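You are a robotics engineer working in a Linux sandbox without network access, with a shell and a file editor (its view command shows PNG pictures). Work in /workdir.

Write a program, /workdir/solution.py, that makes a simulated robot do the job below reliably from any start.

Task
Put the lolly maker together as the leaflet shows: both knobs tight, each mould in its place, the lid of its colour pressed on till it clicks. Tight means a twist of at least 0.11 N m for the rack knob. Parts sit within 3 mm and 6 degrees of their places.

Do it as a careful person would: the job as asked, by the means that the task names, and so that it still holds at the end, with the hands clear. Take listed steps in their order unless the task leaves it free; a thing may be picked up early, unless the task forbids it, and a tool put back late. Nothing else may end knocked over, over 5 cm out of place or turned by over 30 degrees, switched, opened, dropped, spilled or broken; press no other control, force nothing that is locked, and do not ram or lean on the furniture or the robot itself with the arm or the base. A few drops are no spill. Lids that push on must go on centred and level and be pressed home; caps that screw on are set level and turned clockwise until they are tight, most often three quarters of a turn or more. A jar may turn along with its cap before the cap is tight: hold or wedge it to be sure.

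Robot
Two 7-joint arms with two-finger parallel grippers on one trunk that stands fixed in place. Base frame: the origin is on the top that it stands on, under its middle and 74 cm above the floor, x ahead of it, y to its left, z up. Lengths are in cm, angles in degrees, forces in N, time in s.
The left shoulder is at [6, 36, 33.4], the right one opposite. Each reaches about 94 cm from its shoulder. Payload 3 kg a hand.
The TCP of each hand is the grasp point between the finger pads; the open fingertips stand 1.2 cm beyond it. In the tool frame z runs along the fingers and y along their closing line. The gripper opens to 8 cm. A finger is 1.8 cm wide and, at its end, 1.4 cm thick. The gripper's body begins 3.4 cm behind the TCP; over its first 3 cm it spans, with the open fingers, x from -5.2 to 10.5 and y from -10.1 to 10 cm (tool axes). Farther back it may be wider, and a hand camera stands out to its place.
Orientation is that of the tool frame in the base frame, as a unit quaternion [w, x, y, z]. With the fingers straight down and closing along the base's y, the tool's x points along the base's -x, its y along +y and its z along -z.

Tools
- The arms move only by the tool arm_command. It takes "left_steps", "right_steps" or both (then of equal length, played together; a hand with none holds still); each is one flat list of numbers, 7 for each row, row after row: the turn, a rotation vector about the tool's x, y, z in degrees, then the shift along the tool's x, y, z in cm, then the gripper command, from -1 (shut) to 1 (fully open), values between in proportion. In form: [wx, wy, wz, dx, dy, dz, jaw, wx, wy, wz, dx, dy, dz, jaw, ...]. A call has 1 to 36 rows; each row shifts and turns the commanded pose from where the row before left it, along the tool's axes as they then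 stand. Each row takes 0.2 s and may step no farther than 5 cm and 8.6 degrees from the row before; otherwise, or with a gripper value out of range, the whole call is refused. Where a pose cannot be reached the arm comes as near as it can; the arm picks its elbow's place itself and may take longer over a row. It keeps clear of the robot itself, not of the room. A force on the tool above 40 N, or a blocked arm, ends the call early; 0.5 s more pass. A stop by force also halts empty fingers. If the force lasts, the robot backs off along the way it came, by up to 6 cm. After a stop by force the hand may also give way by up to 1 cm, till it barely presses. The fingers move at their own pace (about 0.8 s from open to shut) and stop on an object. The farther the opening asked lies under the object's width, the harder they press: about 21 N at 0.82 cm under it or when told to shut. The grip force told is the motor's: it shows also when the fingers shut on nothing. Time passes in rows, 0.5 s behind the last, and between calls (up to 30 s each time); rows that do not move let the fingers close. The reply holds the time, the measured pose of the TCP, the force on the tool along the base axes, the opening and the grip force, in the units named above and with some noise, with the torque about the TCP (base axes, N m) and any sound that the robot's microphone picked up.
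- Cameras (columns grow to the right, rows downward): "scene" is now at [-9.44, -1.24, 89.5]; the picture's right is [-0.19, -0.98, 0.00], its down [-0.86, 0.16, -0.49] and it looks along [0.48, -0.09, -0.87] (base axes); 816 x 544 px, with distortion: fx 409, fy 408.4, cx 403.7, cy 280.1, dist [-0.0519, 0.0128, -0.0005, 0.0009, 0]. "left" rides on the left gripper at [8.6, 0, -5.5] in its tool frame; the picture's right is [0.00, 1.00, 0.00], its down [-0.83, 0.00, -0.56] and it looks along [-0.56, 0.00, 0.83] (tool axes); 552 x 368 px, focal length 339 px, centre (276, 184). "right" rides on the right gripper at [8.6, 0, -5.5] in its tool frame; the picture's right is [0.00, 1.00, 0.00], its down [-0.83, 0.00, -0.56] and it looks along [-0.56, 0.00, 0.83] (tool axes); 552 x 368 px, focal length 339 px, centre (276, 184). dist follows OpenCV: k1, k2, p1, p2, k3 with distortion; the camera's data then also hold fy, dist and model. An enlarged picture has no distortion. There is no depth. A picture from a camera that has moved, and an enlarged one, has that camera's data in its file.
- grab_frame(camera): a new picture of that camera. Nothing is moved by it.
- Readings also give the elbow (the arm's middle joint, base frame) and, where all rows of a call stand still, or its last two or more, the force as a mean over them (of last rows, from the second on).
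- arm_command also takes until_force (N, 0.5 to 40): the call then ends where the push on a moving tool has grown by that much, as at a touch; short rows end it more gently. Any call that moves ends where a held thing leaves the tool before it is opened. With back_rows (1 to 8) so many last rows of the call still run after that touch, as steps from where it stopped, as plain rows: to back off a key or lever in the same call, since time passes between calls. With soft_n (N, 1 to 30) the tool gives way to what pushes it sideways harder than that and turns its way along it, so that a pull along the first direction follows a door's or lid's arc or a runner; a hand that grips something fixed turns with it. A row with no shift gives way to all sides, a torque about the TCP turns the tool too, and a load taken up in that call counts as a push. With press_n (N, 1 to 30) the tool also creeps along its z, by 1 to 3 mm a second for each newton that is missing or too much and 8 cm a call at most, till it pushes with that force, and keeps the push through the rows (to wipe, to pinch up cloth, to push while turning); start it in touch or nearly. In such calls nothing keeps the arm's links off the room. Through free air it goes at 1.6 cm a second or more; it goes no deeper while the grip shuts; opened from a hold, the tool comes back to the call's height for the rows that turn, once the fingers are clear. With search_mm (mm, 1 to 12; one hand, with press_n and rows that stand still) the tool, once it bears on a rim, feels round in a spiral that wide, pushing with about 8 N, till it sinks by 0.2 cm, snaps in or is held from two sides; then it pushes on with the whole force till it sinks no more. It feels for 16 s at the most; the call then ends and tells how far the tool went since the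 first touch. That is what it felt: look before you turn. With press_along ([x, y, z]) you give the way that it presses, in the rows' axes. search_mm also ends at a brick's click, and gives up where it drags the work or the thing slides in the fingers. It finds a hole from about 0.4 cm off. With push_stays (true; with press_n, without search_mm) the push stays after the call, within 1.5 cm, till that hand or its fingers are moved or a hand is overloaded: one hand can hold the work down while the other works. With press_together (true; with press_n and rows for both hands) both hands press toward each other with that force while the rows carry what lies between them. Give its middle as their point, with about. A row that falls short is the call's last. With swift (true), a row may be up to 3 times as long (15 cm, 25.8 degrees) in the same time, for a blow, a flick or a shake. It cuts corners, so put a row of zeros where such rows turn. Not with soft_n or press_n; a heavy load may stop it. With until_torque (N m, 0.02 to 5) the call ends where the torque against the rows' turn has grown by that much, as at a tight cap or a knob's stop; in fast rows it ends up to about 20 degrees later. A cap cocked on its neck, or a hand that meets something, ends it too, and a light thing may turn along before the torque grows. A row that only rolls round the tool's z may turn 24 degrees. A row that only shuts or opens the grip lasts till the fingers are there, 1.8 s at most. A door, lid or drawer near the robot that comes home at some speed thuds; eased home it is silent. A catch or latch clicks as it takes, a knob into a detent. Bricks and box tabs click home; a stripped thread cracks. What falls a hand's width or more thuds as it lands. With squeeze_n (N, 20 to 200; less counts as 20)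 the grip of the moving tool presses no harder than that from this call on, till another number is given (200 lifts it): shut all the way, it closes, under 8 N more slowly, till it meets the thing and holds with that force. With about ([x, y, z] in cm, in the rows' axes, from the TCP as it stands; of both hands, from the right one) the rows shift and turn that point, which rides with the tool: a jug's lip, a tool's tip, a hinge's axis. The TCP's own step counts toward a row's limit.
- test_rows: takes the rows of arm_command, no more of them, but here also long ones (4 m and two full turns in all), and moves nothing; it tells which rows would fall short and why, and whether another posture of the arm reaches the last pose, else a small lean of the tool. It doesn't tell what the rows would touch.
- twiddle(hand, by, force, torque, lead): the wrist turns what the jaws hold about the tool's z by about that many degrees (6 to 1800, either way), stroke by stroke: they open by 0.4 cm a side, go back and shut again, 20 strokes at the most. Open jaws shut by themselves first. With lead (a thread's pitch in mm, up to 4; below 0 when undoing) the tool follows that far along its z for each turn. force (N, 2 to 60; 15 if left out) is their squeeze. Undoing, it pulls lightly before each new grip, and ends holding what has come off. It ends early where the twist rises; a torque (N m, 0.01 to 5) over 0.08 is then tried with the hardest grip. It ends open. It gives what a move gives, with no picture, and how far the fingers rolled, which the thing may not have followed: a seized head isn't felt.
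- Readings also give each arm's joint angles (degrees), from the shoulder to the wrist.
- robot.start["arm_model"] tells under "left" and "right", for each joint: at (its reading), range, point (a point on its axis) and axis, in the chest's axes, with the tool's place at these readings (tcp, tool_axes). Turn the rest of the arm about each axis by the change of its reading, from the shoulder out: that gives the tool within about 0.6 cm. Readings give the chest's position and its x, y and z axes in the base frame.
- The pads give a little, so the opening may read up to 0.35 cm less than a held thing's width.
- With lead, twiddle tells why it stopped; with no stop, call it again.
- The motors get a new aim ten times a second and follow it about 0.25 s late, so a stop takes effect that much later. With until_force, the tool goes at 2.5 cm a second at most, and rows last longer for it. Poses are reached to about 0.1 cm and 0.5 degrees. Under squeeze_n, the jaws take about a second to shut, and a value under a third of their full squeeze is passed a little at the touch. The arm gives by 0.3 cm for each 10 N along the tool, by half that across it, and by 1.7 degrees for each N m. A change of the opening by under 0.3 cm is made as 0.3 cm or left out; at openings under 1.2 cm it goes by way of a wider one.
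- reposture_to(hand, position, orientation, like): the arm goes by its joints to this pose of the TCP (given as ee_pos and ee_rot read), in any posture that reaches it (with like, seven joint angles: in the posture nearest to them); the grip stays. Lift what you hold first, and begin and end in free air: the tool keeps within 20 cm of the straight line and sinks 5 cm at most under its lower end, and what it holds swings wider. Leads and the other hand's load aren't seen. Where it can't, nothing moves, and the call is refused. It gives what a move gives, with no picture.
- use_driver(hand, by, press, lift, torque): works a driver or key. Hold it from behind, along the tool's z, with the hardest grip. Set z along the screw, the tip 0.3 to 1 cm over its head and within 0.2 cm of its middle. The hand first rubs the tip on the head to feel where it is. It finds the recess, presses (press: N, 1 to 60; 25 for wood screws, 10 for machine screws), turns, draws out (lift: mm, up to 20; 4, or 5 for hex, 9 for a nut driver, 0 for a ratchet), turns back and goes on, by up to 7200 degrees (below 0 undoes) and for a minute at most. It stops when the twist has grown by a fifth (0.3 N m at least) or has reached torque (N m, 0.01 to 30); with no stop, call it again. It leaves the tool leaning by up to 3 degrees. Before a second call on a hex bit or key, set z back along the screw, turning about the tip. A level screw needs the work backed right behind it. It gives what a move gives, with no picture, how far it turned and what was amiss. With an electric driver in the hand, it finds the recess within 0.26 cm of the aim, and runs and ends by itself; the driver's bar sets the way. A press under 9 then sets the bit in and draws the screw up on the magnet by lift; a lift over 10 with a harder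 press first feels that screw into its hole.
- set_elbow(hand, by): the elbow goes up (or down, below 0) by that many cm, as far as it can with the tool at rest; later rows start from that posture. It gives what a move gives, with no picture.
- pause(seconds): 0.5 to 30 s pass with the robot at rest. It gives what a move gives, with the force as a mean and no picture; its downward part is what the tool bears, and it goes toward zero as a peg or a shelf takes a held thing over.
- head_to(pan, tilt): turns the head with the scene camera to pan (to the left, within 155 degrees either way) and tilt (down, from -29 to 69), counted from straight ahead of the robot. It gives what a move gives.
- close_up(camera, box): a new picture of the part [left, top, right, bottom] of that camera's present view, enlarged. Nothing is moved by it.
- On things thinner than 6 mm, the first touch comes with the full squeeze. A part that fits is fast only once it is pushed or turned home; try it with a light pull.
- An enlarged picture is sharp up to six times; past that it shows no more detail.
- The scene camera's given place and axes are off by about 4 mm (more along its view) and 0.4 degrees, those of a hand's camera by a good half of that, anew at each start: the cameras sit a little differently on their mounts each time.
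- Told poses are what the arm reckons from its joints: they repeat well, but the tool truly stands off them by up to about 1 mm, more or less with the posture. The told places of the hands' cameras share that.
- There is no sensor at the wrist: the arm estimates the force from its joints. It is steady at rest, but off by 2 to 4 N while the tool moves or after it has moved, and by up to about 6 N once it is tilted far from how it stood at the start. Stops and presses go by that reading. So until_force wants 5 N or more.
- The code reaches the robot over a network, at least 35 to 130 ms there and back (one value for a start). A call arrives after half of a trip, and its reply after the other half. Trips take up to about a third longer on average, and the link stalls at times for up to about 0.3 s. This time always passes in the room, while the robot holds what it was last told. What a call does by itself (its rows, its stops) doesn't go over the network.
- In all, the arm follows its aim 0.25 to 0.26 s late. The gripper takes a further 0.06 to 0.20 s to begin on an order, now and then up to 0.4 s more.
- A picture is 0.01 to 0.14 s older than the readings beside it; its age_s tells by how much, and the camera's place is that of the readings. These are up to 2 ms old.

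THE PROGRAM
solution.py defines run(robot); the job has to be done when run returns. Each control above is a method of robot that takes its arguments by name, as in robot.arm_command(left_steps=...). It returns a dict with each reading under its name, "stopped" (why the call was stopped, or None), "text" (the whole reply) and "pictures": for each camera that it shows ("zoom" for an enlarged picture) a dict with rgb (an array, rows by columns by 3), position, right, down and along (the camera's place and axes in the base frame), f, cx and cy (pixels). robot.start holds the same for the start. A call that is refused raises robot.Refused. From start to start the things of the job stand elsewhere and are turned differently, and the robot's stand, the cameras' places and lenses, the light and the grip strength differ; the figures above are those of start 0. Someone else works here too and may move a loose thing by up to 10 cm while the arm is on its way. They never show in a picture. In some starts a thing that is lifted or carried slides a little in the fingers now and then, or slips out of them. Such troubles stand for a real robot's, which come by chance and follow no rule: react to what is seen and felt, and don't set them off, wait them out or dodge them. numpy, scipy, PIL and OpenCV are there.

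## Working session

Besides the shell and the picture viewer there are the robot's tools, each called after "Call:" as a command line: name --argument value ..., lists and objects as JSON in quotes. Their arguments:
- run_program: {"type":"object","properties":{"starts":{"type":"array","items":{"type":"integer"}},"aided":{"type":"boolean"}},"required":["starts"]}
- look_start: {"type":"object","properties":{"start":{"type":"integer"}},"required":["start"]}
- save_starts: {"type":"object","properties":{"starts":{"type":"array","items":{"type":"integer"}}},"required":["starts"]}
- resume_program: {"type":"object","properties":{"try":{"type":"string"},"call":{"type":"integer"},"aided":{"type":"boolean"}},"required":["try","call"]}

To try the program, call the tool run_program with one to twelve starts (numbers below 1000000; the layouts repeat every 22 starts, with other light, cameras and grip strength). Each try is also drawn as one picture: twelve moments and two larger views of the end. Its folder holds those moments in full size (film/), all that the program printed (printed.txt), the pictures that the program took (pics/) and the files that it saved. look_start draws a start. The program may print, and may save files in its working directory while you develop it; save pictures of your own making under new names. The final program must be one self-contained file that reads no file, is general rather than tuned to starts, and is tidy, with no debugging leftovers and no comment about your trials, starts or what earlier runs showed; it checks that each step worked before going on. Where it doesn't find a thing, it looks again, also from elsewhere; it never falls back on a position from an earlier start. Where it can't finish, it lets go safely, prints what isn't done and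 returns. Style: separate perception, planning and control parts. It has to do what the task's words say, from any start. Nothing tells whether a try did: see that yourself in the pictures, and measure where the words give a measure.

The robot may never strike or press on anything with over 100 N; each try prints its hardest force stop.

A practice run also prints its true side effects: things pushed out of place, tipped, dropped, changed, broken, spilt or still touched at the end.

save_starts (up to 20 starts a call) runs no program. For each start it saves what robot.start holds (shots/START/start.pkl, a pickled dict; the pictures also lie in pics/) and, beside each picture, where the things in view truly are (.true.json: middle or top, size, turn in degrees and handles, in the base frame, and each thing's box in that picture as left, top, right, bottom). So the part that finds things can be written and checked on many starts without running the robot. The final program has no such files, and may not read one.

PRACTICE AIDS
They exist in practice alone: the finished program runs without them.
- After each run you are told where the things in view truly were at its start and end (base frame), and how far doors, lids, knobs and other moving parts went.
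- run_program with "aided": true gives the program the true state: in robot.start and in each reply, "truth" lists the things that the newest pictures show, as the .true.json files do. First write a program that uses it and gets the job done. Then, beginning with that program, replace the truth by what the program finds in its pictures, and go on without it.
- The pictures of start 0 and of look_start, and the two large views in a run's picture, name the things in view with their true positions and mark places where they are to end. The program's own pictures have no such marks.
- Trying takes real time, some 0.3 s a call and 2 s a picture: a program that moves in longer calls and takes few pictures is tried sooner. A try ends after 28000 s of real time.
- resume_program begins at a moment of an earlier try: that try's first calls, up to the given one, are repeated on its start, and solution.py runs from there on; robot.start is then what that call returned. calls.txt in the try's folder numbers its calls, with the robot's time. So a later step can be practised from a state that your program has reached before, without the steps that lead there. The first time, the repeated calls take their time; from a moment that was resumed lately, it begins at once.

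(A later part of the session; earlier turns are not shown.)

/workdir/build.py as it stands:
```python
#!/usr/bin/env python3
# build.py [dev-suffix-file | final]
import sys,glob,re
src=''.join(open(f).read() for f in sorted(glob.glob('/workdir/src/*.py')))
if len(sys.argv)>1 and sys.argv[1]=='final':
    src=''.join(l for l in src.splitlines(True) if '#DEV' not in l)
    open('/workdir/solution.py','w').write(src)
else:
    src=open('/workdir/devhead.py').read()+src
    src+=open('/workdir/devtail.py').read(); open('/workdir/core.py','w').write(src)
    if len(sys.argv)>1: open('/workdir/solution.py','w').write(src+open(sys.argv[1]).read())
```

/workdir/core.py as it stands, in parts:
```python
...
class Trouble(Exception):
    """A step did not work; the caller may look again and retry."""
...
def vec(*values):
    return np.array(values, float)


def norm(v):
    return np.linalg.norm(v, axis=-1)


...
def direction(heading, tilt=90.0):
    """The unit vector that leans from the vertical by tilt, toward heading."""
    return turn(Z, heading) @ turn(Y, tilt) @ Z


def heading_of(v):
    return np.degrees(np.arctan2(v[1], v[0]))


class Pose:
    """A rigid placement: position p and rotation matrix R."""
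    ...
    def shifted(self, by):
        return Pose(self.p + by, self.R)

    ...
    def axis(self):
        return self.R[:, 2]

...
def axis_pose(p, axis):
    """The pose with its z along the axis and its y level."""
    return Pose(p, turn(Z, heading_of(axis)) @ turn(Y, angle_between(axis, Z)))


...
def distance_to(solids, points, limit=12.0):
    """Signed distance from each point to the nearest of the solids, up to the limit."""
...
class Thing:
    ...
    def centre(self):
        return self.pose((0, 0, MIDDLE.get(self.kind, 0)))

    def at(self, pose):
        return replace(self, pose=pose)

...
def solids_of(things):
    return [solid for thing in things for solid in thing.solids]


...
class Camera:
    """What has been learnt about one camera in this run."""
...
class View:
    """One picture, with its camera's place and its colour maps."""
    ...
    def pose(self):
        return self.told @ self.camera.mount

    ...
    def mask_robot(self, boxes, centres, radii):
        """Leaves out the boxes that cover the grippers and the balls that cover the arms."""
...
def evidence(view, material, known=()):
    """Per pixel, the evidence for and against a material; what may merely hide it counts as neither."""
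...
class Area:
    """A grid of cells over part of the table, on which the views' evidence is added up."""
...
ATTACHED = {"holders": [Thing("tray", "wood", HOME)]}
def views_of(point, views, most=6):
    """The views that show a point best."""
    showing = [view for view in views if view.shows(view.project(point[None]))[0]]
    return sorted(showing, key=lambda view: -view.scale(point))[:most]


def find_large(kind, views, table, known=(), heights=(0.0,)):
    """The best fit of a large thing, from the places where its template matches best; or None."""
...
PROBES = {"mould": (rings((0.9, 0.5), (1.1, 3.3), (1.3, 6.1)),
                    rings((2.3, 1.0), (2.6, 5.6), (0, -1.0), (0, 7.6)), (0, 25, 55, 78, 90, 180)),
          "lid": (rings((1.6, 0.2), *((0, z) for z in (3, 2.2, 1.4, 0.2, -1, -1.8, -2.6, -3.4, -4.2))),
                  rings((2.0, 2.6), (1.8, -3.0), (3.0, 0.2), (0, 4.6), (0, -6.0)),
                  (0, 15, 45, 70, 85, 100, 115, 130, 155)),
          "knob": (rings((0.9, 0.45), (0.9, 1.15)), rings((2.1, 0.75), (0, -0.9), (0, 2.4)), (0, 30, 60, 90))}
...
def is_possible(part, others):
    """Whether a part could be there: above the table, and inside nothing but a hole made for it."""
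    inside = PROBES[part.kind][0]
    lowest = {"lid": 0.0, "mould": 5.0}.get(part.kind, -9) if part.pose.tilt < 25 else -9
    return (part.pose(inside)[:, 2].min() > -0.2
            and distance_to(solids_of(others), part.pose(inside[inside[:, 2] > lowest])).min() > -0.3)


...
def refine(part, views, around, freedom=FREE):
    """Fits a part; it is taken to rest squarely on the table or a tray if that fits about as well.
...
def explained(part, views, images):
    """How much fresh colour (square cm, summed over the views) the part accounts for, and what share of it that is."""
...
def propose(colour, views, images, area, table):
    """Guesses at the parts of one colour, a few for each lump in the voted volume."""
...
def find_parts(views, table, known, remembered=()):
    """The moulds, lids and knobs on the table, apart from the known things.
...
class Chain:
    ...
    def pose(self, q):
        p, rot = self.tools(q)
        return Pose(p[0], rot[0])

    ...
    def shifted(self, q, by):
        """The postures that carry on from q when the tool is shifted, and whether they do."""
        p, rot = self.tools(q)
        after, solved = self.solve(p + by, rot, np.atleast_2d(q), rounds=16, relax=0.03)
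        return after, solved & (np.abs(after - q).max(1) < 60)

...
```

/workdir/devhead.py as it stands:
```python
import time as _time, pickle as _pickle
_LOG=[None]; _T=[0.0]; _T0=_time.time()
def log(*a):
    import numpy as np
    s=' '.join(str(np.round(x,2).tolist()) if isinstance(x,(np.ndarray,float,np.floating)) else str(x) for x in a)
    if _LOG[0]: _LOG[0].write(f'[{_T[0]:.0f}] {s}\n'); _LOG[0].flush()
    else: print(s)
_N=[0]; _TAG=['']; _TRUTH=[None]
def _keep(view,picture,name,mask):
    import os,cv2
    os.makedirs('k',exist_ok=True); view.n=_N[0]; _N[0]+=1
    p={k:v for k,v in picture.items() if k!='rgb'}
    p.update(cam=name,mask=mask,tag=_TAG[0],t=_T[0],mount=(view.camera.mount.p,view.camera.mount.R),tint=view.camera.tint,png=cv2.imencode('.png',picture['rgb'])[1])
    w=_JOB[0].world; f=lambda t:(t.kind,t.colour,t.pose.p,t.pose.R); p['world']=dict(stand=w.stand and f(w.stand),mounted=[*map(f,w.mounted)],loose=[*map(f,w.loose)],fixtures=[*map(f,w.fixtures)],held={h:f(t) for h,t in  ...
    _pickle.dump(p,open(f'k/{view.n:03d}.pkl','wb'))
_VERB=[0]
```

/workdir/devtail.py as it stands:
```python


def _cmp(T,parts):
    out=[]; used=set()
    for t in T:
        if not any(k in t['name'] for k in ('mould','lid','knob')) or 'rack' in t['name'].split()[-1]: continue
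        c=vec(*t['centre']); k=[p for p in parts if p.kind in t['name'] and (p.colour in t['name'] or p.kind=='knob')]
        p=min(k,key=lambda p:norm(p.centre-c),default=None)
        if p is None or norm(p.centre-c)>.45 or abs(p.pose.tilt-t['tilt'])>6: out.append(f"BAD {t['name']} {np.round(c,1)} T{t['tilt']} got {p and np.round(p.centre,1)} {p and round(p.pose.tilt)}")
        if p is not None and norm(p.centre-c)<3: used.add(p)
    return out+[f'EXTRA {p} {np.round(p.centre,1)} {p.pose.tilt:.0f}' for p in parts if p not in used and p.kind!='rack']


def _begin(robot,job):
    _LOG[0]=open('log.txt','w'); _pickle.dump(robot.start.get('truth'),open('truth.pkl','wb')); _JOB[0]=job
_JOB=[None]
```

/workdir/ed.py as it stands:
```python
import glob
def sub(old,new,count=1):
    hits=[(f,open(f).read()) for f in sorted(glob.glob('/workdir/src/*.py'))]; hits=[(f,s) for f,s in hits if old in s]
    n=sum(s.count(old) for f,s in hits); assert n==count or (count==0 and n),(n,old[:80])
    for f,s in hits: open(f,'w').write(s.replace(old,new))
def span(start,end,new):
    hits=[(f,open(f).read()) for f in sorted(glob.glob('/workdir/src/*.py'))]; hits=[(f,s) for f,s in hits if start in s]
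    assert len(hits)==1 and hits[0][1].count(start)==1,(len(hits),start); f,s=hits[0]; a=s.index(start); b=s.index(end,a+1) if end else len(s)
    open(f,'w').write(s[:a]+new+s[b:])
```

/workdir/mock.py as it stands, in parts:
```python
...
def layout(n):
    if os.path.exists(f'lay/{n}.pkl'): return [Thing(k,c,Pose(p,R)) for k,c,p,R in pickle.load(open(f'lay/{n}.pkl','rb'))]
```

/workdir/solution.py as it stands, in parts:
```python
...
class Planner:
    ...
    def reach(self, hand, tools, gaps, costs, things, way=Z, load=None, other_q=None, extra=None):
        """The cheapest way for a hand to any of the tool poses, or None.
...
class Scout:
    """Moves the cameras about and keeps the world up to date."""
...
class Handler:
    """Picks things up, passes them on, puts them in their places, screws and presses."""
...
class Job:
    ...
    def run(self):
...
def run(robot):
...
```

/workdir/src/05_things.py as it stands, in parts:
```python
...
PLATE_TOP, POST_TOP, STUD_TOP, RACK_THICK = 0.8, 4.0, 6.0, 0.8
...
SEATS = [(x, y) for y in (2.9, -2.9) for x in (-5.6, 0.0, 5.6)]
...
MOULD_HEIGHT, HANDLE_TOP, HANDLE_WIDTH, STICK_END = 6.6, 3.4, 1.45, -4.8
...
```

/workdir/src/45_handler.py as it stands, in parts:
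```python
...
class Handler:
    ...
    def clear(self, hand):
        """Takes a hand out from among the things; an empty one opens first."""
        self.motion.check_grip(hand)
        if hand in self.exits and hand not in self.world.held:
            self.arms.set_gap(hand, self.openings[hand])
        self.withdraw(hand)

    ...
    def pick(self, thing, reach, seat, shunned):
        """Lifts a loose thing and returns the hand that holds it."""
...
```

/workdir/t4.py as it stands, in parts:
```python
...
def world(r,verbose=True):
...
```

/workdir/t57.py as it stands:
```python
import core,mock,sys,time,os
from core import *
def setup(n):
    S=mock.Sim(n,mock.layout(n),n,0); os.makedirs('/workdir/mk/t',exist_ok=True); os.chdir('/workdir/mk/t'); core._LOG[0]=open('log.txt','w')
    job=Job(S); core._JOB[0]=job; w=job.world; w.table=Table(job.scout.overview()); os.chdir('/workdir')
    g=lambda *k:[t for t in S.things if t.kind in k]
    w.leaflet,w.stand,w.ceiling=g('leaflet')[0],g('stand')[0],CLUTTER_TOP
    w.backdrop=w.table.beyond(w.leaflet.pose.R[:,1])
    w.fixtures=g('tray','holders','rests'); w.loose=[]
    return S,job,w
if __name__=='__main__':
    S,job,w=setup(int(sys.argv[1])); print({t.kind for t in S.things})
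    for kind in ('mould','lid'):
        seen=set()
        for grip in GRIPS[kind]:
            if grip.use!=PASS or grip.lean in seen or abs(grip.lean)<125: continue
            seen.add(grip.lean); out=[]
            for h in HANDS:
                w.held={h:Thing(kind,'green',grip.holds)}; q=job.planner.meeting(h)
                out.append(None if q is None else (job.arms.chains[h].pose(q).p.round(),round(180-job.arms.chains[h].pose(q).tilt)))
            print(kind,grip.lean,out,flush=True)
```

```bash
cd /workdir; ./build.py >/dev/null; cat > t63.py <<'EOF'
import sys,json,cv2
from t57 import *
S,job,w=setup(20)
cams={n:Camera(n,0.6 if n=='scene' else 0.25) for n in('scene','left')}
def load(n,run='057_start306'):
    p=json.load(open(f'runs/{run}/pics/{n}.json')); p['rgb']=cv2.imread(f'runs/{run}/pics/{n}.png')[...,::-1].copy()
    v=View(p,cams['scene' if p['position'][2]>70 else 'left']); v.mask_robot([],[],[]); return v
if __name__=='__main__':
  old=Thing('lid','yellow',axis_pose(vec(63.29,17.99,5.42)+0.7*Z,Z))
  for names in (('1116_zoom','1109_left','1112_left'),('1130_zoom','1123_left','1126_left'),('1152_zoom','1145_left','1148_left'),('1176_zoom','1168_left','1171_left')):
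    V=[load(n) for n in names]
    h=find_large('holders',V,w.table,[w.leaflet]); print('holders',h.thing.pose.p.round(2),round(h.thing.pose.yaw,1),round(h.support,2),'true',w.fixtures[0].pose.p.round(2),round(w.fixtures[0].pose.yaw,1))
    fx=[h.thing,*(o.at(h.thing.pose) for o in ATTACHED['holders'])]
    known=[w.leaflet,w.stand,*fx]
    area=Area(w.table.corners,0.5); im=[evidence(v,'yellow',[w.leaflet]) for v in V]
    for g in propose('yellow',V,im,area,w.table):
        if norm(g.centre-old.centre)>6 or g.kind!='lid': continue
        for around in (known,()):
            f=refine(g,views_of(g.centre,V,5),around); t=f.thing
            print('  guess',g.centre.round(1),round(g.pose.tilt),'->',t.centre.round(2),'tilt',round(t.pose.tilt,1),'head',round(heading_of(t.pose.axis)),'sup',round(f.support,2),round(f.seen,2),'expl',np.round(explained(t,V,im),2),'possible',is_possible(t,known),'deep',distance_to(solids_of(fx),t.pose(PROBES['lid'][0])).min().round(2))
    for rem in ([],[old]):
        print(' parts',[(t.kind,t.centre.round(2),round(t.pose.tilt)) for t in find_parts(V,w.table,known,rem) if norm(t.centre-old.centre)<8])
EOF
OMP_NUM_THREADS=1 python t63.py 2>&1 | cut -c1-220
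```

```text
holders [71.2  22.57  0.  ] 44.9 0.91 true [71.61 22.74 -0.  ] 45.0
  guess [62.8 19.2  6.1] 15 -> [62.4  18.71  4.93] tilt 26.8 head 137 sup 0.82 0.84 expl [29.37  0.65] possible True deep 0.3
  guess [62.8 19.2  6.1] 15 -> [62.38 18.73  4.93] tilt 26.5 head 137 sup 0.7 1.0 expl [29.31  0.65] possible True deep 0.34
  guess [62.4 19.5  6.9] 155 -> [61.82 19.28  6.57] tilt 152.8 head -45 sup 0.62 0.9 expl [25.44  0.6 ] possible True deep 0.61
  guess [62.4 19.5  6.9] 155 -> [61.82 19.28  6.57] tilt 152.9 head -45 sup 0.56 1.0 expl [25.41  0.6 ] possible True deep 0.61
  guess [62.2 19.4  6.8] 45 -> [62.14 19.59  6.88] tilt 29.6 head -33 sup 0.2 0.87 expl [23.62  0.62] possible True deep -0.07
  guess [62.2 19.4  6.8] 45 -> [62.14 19.59  6.88] tilt 29.6 head -33 sup 0.18 1.0 expl [23.62  0.62] possible True deep -0.07
  guess [62.9 19.2  7.4] 155 -> [62.09 19.    7.75] tilt 168.6 head 86 sup 0.3 1.0 expl [22.77  0.53] possible True deep 1.42
  guess [62.9 19.2  7.4] 155 -> [62.06 18.99  7.75] tilt 168.5 head 82 sup 0.33 1.0 expl [22.58  0.53] possible True deep 1.41
 parts [('lid', array([62.4 , 18.71,  4.93]), 27)]
 parts [('lid', array([62.4 , 18.71,  4.93]), 27), ('lid', array([63.29, 17.99,  5.42]), 0)]
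holders [7.138e+01 2.257e+01 2.000e-02] 44.9 0.93 true [71.61 22.74 -0.  ] 45.0
  guess [63.1 18.6  5.8] 45 -> [62.64 18.61  4.93] tilt 36.6 head 151 sup 0.68 0.82 expl [30.6   0.67] possible True deep -0.23
  guess [63.1 18.6  5.8] 45 -> [62.72 18.62  5.04] tilt 40.9 head 154 sup 0.55 1.0 expl [30.35  0.68] possible False deep -0.44
  guess [62.  19.5  7.4] 155 -> [61.8  19.22  6.55] tilt 153.1 head -45 sup 0.63 0.93 expl [25.59  0.58] possible True deep 0.56
  guess [62.  19.5  7.4] 155 -> [61.8  19.21  6.55] tilt 153.4 head -45 sup 0.59 1.0 expl [25.58  0.58] possible True deep 0.55
  guess [62. 19.  6.] 115 -> [61.81 18.85  5.94] tilt 122.7 head -16 sup 0.27 0.9 expl [23.16  0.56] possible True deep -0.19
  guess [62. 19.  6.] 115 -> [61.8  18.85  5.93] tilt 122.9 head -16 sup 0.28 1.0 expl [23.04  0.55] possible True deep -0.18
  guess [62.6 18.6  5.1] 15 -> [62.26 18.64  5.07] tilt 18.5 head 107 sup 0.5 0.95 expl [30.16  0.64] possible True deep 0.46
  guess [62.6 18.6  5.1] 15 -> [62.28 18.63  5.05] tilt 18.5 head 106 sup 0.49 1.0 expl [29.94  0.63] possible True deep 0.47
 parts [('lid', array([62.64, 18.61,  4.93]), 37)]
 parts [('lid', array([62.64, 18.61,  4.93]), 37), ('lid', array([63.29, 17.99,  5.42]), 0)]
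holders [71.19 22.5   0.  ] 45.0 0.81 true [71.61 22.74 -0.  ] 45.0
  guess [62.8 19.2  6.6] 15 -> [62.36 18.71  4.83] tilt 25.4 head 137 sup 0.77 0.84 expl [28.27  0.63] possible True deep 0.45
  guess [62.8 19.2  6.6] 15 -> [62.36 18.71  4.83] tilt 25.4 head 137 sup 0.66 1.0 expl [28.23  0.63] possible True deep 0.45
  guess [62.4 19.5  6.9] 155 -> [61.8  19.27  6.5 ] tilt 153.3 head -44 sup 0.61 0.89 expl [24.68  0.58] possible True deep 0.55
  guess [62.4 19.5  6.9] 155 -> [61.8  19.27  6.51] tilt 153.3 head -44 sup 0.55 1.0 expl [24.72  0.58] possible True deep 0.55
  guess [62.2 19.4  6.8] 45 -> [62.21 19.63  6.98] tilt 32.2 head -41 sup 0.23 0.87 expl [23.24  0.64] possible True deep -0.27
  guess [62.2 19.4  6.8] 45 -> [62.21 19.63  6.98] tilt 32.2 head -41 sup 0.2 1.0 expl [23.24  0.64] possible True deep -0.27
  guess [62.9 19.2  7.4] 155 -> [62.14 18.93  7.48] tilt 169.3 head 73 sup 0.33 1.0 expl [22.35  0.52] possible True deep 1.13
  guess [62.9 19.2  7.4] 155 -> [62.22 18.86  7.28] tilt 171.0 head 66 sup 0.33 1.0 expl [22.47  0.52] possible True deep 0.98
 parts [('lid', array([62.36, 18.71,  4.83]), 25)]
 parts [('lid', array([62.36, 18.71,  4.83]), 25), ('lid', array([63.29, 17.99,  5.42]), 0)]
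holders [7.135e+01 2.259e+01 2.000e-02] 44.9 0.92 true [71.61 22.74 -0.  ] 45.0
  guess [62.5 19.   6.9] 155 -> [61.93 19.07  6.6 ] tilt 152.1 head -45 sup 0.5 0.95 expl [30.66  0.72] possible True deep 0.74
  guess [62.5 19.   6.9] 155 -> [61.91 19.06  6.62] tilt 151.6 head -45 sup 0.48 1.0 expl [30.68  0.72] possible True deep 0.74
  guess [62.3 19.3  6.1] 15 -> [62.39 18.77  5.31] tilt 18.6 head 162 sup 0.62 0.98 expl [35.21  0.77] possible True deep 0.49
  guess [62.3 19.3  6.1] 15 -> [62.39 18.77  5.31] tilt 18.6 head 162 sup 0.6 1.0 expl [35.21  0.77] possible True deep 0.49
  guess [61.5 18.5  7.9] 155 -> [61.75 18.49  7.58] tilt 158.6 head 54 sup 0.36 1.0 expl [28.39  0.68] possible True deep 1.19
  guess [61.5 18.5  7.9] 155 -> [61.75 18.49  7.58] tilt 158.6 head 54 sup 0.36 1.0 expl [28.39  0.68] possible True deep 1.19
  guess [62.6 18.8  6.2] 130 -> [61.93 18.6   5.96] tilt 129.6 head 1 sup 0.3 0.93 expl [24.38  0.59] possible True deep 0.25
  guess [62.6 18.8  6.2] 130 -> [61.95 18.6   5.96] tilt 131.8 head 1 sup 0.29 1.0 expl [24.51  0.59] possible True deep 0.32
 parts [('lid', array([62.39, 18.77,  5.31]), 19)]
 parts [('lid', array([62.39, 18.77,  5.31]), 19), ('lid', array([63.29, 17.99,  5.42]), 0)]
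```

```bash
cd /workdir; python - <<'EOF'
from ed import sub
sub('''    Remembered parts that the views show well compete with fresh guesses; the others stay unless they are gone.
''','''    Remembered parts that the views show well compete with fresh guesses; the others stay unless they are gone,
    or their like is found so near that it must be they, shifted.
''')
sub('''            if is_possible(part, found):
                found.append(part)
''','''            alike = [other for other in found if (other.kind, other.colour) == (part.kind, part.colour)]
            if is_possible(part, found) and all(norm(other.centre - part.centre) > 2 for other in alike):
                found.append(part)
''')
sub('''    def in_hand(self, hand, tool):''','''    def forget(self, thing):
        """Drops a loose mould or lid that is not as it was thought to be, so that it has to be found afresh."""
        if thing in self.loose and thing.kind in ("mould", "lid"):
            self.loose.remove(thing)

    def in_hand(self, hand, tool):''')
sub('''            raise Trouble(f"the {thing} is not where it was")
        found = refine''','''            world.forget(thing)
            raise Trouble(f"the {thing} is not where it was")
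        found = refine''')
sub('''            self.clear(hand)
            raise Trouble(f"the {hand} hand has missed the {thing}")''','''            self.world.forget(thing)
            self.clear(hand)
            raise Trouble(f"the {hand} hand has missed the {thing}")''')
sub('''a part of the stand that turns out not to be there is forgotten."""''','''one that turns out not to be there is forgotten."""''')
EOF
grep -n -B1 "^class Thing" src/05_things.py; ./build.py >/dev/null; OMP_NUM_THREADS=1 python t63.py 2>&1 | grep parts | cut -c1-200
cat > t64.py <<'EOF'
from t57 import *
S,job,w=setup(20)
seat=Pose((*SEATS[5],PLATE_TOP+MOULD_HEIGHT))
for c,tilt,head in (((62.4,18.71,4.93),27,137),((62.64,18.61,4.93),37,151),((62.39,18.77,5.31),19,162),((62.5,18.7,4.6),27,137)):
    a=direction(head,tilt); lid=Thing('lid','yellow',axis_pose(vec(*c)+0.7*a,a)); w.loose=[lid]
    r=job.planner.pick(lid,seat); print(c,tilt, r and (r.hand,r.grip.use,r.grip.lean,r.gap,round(r.cost,1),r.way.round(2),r.tool.axis.round(2)))
EOF
OMP_NUM_THREADS=1 python t64.py
cd runs/057_start306/pics; F=$(ls *.png | sort -n | awk -F_ '$1>=895 && $1<=1030' | grep -v scene | head -16); python /workdir/mt.py /workdir/m306.png 4 0.72 $F
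```

```text
47-@dataclass(eq=False)
48:class Thing:
 parts [('lid', array([62.4 , 18.71,  4.93]), 27)]
 parts [('lid', array([62.4 , 18.71,  4.93]), 27)]
 parts [('lid', array([62.64, 18.61,  4.93]), 37)]
 parts [('lid', array([62.64, 18.61,  4.93]), 37)]
 parts [('lid', array([62.36, 18.71,  4.83]), 25)]
 parts [('lid', array([62.36, 18.71,  4.83]), 25)]
 parts [('lid', array([62.39, 18.77,  5.31]), 19)]
 parts [('lid', array([62.39, 18.77,  5.31]), 19)]
(62.4, 18.71, 4.93) 27 ('left', 'place', 0, 3.6500000000000004, np.float64(4.7), array([0., 0., 1.]), array([ 0.33, -0.31, -0.89]))
(62.64, 18.61, 4.93) 37 ('right', 'place', 0, 3.6500000000000004, np.float64(5.9), array([0., 0., 1.]), array([ 0.53, -0.29, -0.8 ]))
(62.39, 18.77, 5.31) 19 ('left', 'place', 0, 3.6500000000000004, np.float64(4.5), array([0., 0., 1.]), array([ 0.31, -0.1 , -0.95]))
(62.5, 18.7, 4.6) 27 ('left', 'place', 0, 3.6500000000000004, np.float64(4.7), array([0., 0., 1.]), array([ 0.33, -0.31, -0.89]))
```

View /workdir/m306.png

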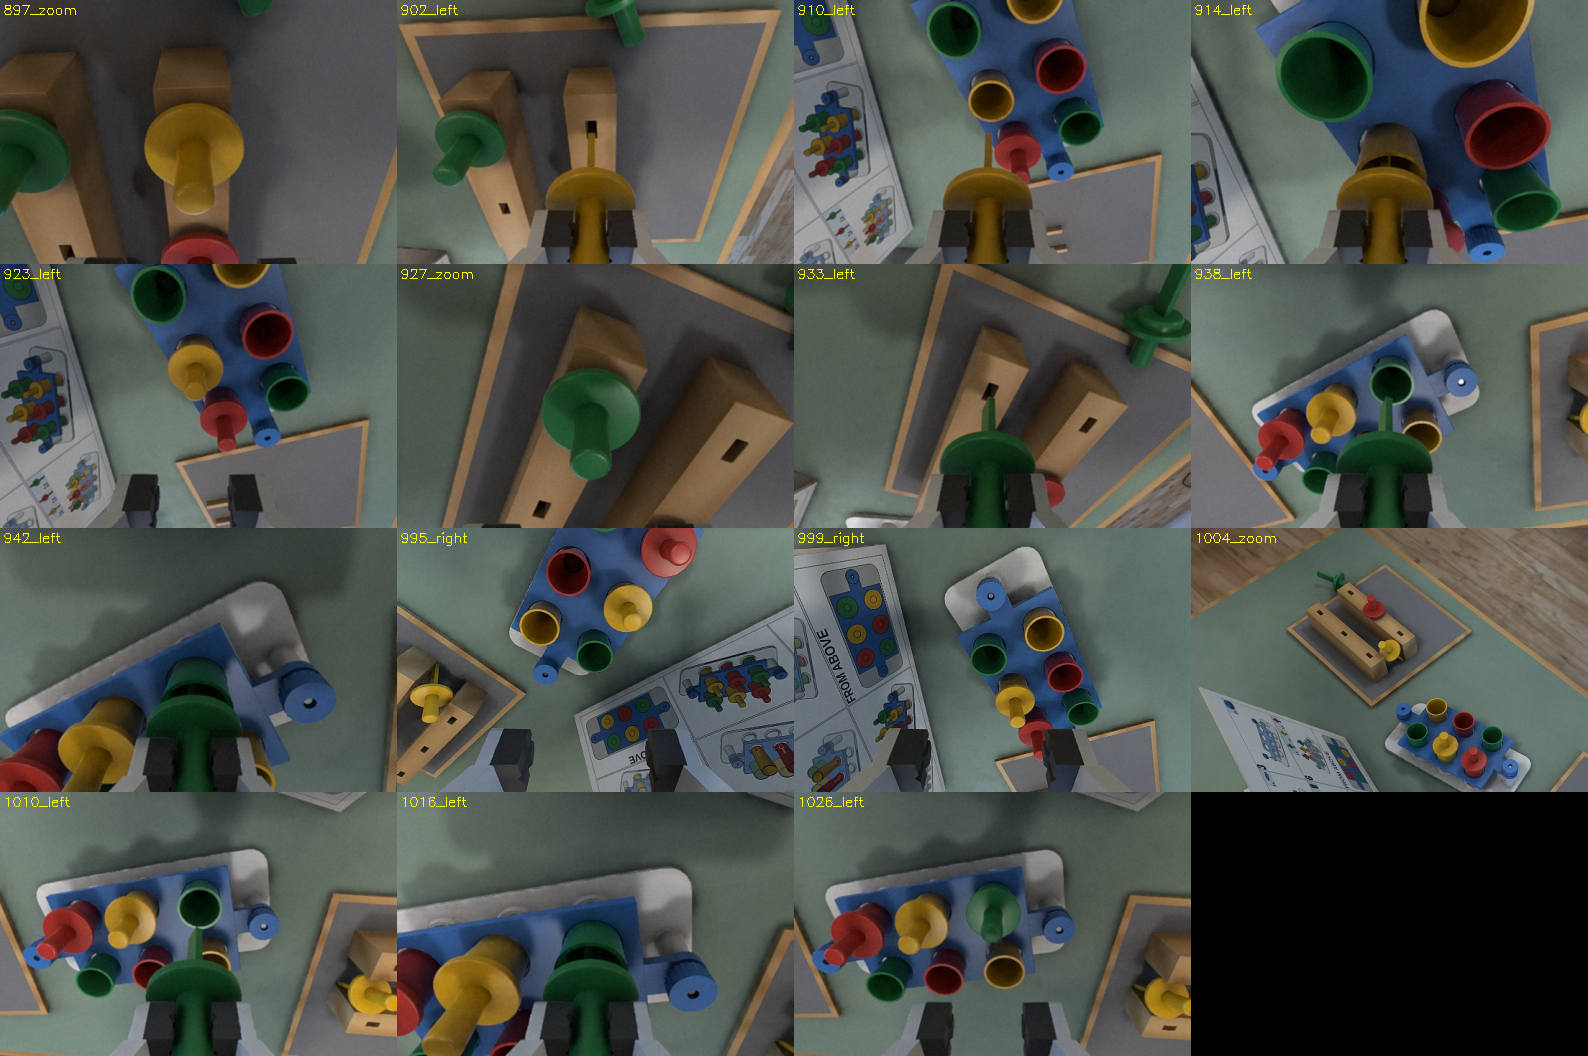

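```bash
cd /workdir; ./build.py final; cp solution.py final_v5.py; awk 'length>120' solution.py | wc -l; grep -c "DEV\|_TAG" solution.py; diff final_v4.py final_v5.py; head -20 m3.py
(OMP_NUM_THREADS=1 timeout 560 python m3.py 20 > mA.txt 2>&1 & SLIP=0.02 OMP_NUM_THREADS=1 timeout 560 python m3.py 5 > mB.txt 2>&1; wait); tail -n 12 mA.txt mB.txt | cut -c1-200
```

```text
0
0
981c981,982
<     Remembered parts that the views show well compete with fresh guesses; the others stay unless they are gone.
---
>     Remembered parts that the views show well compete with fresh guesses; the others stay unless they are gone,
>     or their like is found so near that it must be they, shifted.
1016c1017,1018
<             if is_possible(part, found):
---
>             alike = [other for other in found if (other.kind, other.colour) == (part.kind, part.colour)]
>             if is_possible(part, found) and all(norm(other.centre - part.centre) > 2 for other in alike):
1159a1162,1166
>     def forget(self, thing):
>         """Drops a loose mould or lid that is not as it was thought to be, so that it has to be found afresh."""
>         if thing in self.loose and thing.kind in ("mould", "lid"):
>             self.loose.remove(thing)
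> 
2262a2270
>             world.forget(thing)
2373c2381
<         """Shuts the fingers on a thing; a part of the stand that turns out not to be there is forgotten."""
---
>         """Shuts the fingers on a thing; one that turns out not to be there is forgotten."""
2378a2387
>             self.world.forget(thing)
# runs the FINAL solution.py on the mock
import sys,os,time,traceback,importlib.util,core,mock
spec=importlib.util.spec_from_file_location('sol','/workdir/solution.py'); sol=importlib.util.module_from_spec(spec); sys.modules['sol']=sol; spec.loader.exec_module(sol)
for n in map(int,sys.argv[1:]):
    S=mock.Sim(n%22,mock.layout(n%22),n,0.0); d=f'/workdir/mk/f{n}'; os.system(f'rm -rf {d}; mkdir -p {d}'); os.chdir(d); t0=time.time(); S.moves=0
    core._LOG[0]=open('log.txt','w')
    try: sol.run(S)
    except Exception: print(traceback.format_exc()[-900:])
    print(n,'sim',round(S.t),'real',round(time.time()-t0),'clicked',len(S.clicked),'knobs',list(S.spin.values()),os.listdir('.'),flush=True); os.chdir('/workdir')
==> mA.txt <==
The lolly maker is put together.
20 sim 1031 real 185 clicked 6 knobs [2000, 2000] ['log.txt']

==> mB.txt <==
The lolly maker is put together.
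5 sim 1055 real 189 clicked 6 knobs [2000, 2000] ['log.txt']
```

```bash
cd /workdir; python - <<'EOF'
from ed import sub
sub('''the others stay unless they are gone,
    or their like is found so near that it must be they, shifted.
''','''the others stay unless they are gone
    or have been found anew, slightly shifted.
''')
EOF
./build.py final; cp solution.py final_v5.py; awk 'length>120' solution.py | wc -l; grep -n "moves\|slip" mock.py | cut -c1-260; sed 's/n,0.0)/n,0.012)/; s/S.moves=0/S.moves=4/' m3.py > m5.py
(OMP_NUM_THREADS=1 timeout 570 python m5.py 3 > mA.txt 2>&1 & OMP_NUM_THREADS=1 timeout 570 python m5.py 7 > mB.txt 2>&1; wait); tail -n 14 mA.txt mB.txt | cut -c1-200
```

```text
0
29:    def __init__(s,n,things,seed=0,slips=0.):
30:        s.start=pickle.load(open(f'shots/{n}/start.pkl','rb')); s.things=things; s.t=0.; s.rng=np.random.default_rng(seed); s.slips=slips
110:                if t.centre[2]>9 and s.rng.random()<s.slips: log('SIM slip',t); del s.held[h]; s.gap[h]=0.; s.fall(t); return 'the held thing left the tool'
==> mA.txt <==

==> mB.txt <==
```

```bash
cd /workdir; for n in 3 7; do echo == $n; grep -c "SIM slip" mk/f$n/log.txt; tail -n 12 mk/f$n/log.txt | cut -c1-140; done; sed -n 100,112p mock.py | cut -c1-220; cat m1.py | cut -c1-220; nproc; uptime
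```

```text
== 3
6
[0]    SIMTOUCH -0.07 knob stand
[0] SIM slip red mould
[0] SIM falls red mould [39.71, 1.69, 10.41]
[0]    SIMTOUCH -0.05 red mould stand
[0]    SIMTOUCH -0.02 yellow mould stand
[0] SIM slip green mould
[0] SIM falls green mould [45.8, 11.08, 15.94]
[0]    SIMTOUCH -0.02 green mould stand
[0] SIM slip green mould
[0] SIM falls green mould [44.6, -1.48, 15.71]
[0] SIM slip green mould
[0] SIM falls green mould [39.56, -4.38, 16.81]
== 7
6
[0] SIM falls rack [40.85, 3.83, 12.02]
[0] SIM slip rack
[0] SIM falls rack [40.91, 3.8, 13.39]
[0] SIM collision rack leaflet -0.2 [37.55, 5.9, 2.89]
[0]    SIMTOUCH -0.02 rack stand
[0] SIM slip knob
[0] SIM falls knob [33.27, -3.84, 13.11]
[0] SIM slip knob
[0] SIM falls knob [25.93, -1.53, 12.82]
[0] SIM slip knob
[0] SIM falls knob [33.28, -3.84, 12.32]
[0]    SIMTOUCH -0.07 knob stand
    def stud(s,t):
        L=s.stand.pose.local(t.centre); return next((k for k in STUDS if norm(L[:2]-k)<.25),None)
    def is_fixed(s,t): return t in s.spin or t in s.clicked or (t.kind=='rack' and any(k.kind=='knob' for k in s.spin))
    def place(s,h,q,pose=None):
        before=s.tool[h]; s.q[h]=q; s.tool[h]=pose or s.ch[h].pose(q)
        if h in s.held:
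            t,rel=s.held[h]
            if t in s.spin: s.screw(t,rotvec(before.R.T@s.tool[h].R)[2])
            elif not s.is_fixed(t):
                t.pose=s.tool[h]@rel
                if t.centre[2]>9 and s.rng.random()<s.slips: log('SIM slip',t); del s.held[h]; s.gap[h]=0.; s.fall(t); return 'the held thing left the tool'
    def screw(s,t,by):
        over=s.spin[t]+by-2000; s.spin[t]=min(s.spin[t]+by,2000); t.pose.p[2]=5.35-.55*s.spin[t]/2000
import sys,os,core,mock,time,traceback
from core import *
exec(open(sys.argv[1]).read(),core.__dict__)
for n in map(int,sys.argv[2:]):
    S=mock.Sim(n%22,mock.layout(n%22),n,float(os.environ.get('SLIP',0))); d=f'/workdir/mk/{n}'; os.system(f'rm -rf {d}; mkdir -p {d}'); os.chdir(d); core._N[0]=0; t0=time.time()
    S.moves=int(os.environ.get('MOVES',0))
    try: core.run(S)
    except Exception: print(traceback.format_exc()[-900:])
    print(n,'sim',round(S.t),'real',round(time.time()-t0),'clicked',len(S.clicked),'knobs',list(S.spin.values()),flush=True); os.system('grep "SIM " log.txt | cut -c1-150 | head'); os.chdir('/workdir')
2
 06:22:09 up 13:38,  0 users,  load average: 2.07, 2.18, 1.63
```

```bash
cd /workdir; cat > m6.py <<'EOF'
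# FINAL solution.py on the mock; shifts a mould and a lid just before they are confirmed / closed on
import sys,os,time,traceback,importlib.util,core,mock,numpy as np
spec=importlib.util.spec_from_file_location('sol','/workdir/solution.py'); sol=importlib.util.module_from_spec(spec); sys.modules['sol']=sol; spec.loader.exec_module(sol)
n=int(sys.argv[1]); S=mock.Sim(n%22,mock.layout(n%22),n,0.0); d=f'/workdir/mk/f{n}'; os.system(f'rm -rf {d}; mkdir -p {d}'); os.chdir(d); t0=time.time()
core._LOG[0]=open('log.txt','w'); done=set()
def shift(thing,by,tag):
    if (tag,thing.kind) in done or thing.kind not in('mould','lid') or (thing.kind=='lid' and thing.pose.tilt<30): return
    t=min(S.things,key=lambda t:np.linalg.norm(t.centre-thing.centre)); done.add((tag,thing.kind)); t.pose=t.pose.shifted(np.array(by,float)); print('shifted',tag,thing,flush=True)
confirm=sol.Scout.confirm
def c(self,thing,hand,strict):
    shift(thing,(0.9,0.9,0),'confirm'); return confirm(self,thing,hand,strict)
sol.Scout.confirm=c
take=sol.Handler.take
def k(self,thing,reach):
    if thing in self.world.loose and thing.kind=='mould': shift(thing,3.6*reach.tool.R[:,0]*(1,1,0),'take')
    return take(self,thing,reach)
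sol.Handler.take=k
try: sol.run(S)
except Exception: print(traceback.format_exc()[-900:])
print(n,'sim',round(S.t),'real',round(time.time()-t0),'clicked',len(S.clicked),'knobs',list(S.spin.values()),flush=True)
EOF
(OMP_NUM_THREADS=1 timeout 570 python -u m6.py 5 > mA.txt 2>&1 & OMP_NUM_THREADS=1 timeout 570 python -u m6.py 16 > mB.txt 2>&1; wait); tail -n 14 mA.txt mB.txt | cut -c1-200
```

```text
==> mA.txt <==
shifted confirm red mould
Trouble with the red mould at the back left: the red mould is not where it was.
shifted take red mould
Trouble with the red mould at the back left: the left hand has missed the red mould.
shifted confirm green lid
Trouble with the green lid at the front left: the green lid is not where it was.
The lolly maker is put together.
5 sim 1140 real 224 clicked 6 knobs [2000, 2000]

==> mB.txt <==
shifted confirm red mould
Trouble with the red mould at the back left: the red mould is not where it was.
shifted take red mould
Trouble with the red mould at the back left: the left hand has missed the red mould.
shifted confirm green lid
Trouble with the green lid at the front left: the green lid is not where it was.
The lolly maker is put together.
16 sim 1162 real 228 clicked 6 knobs [2000, 2000]
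```

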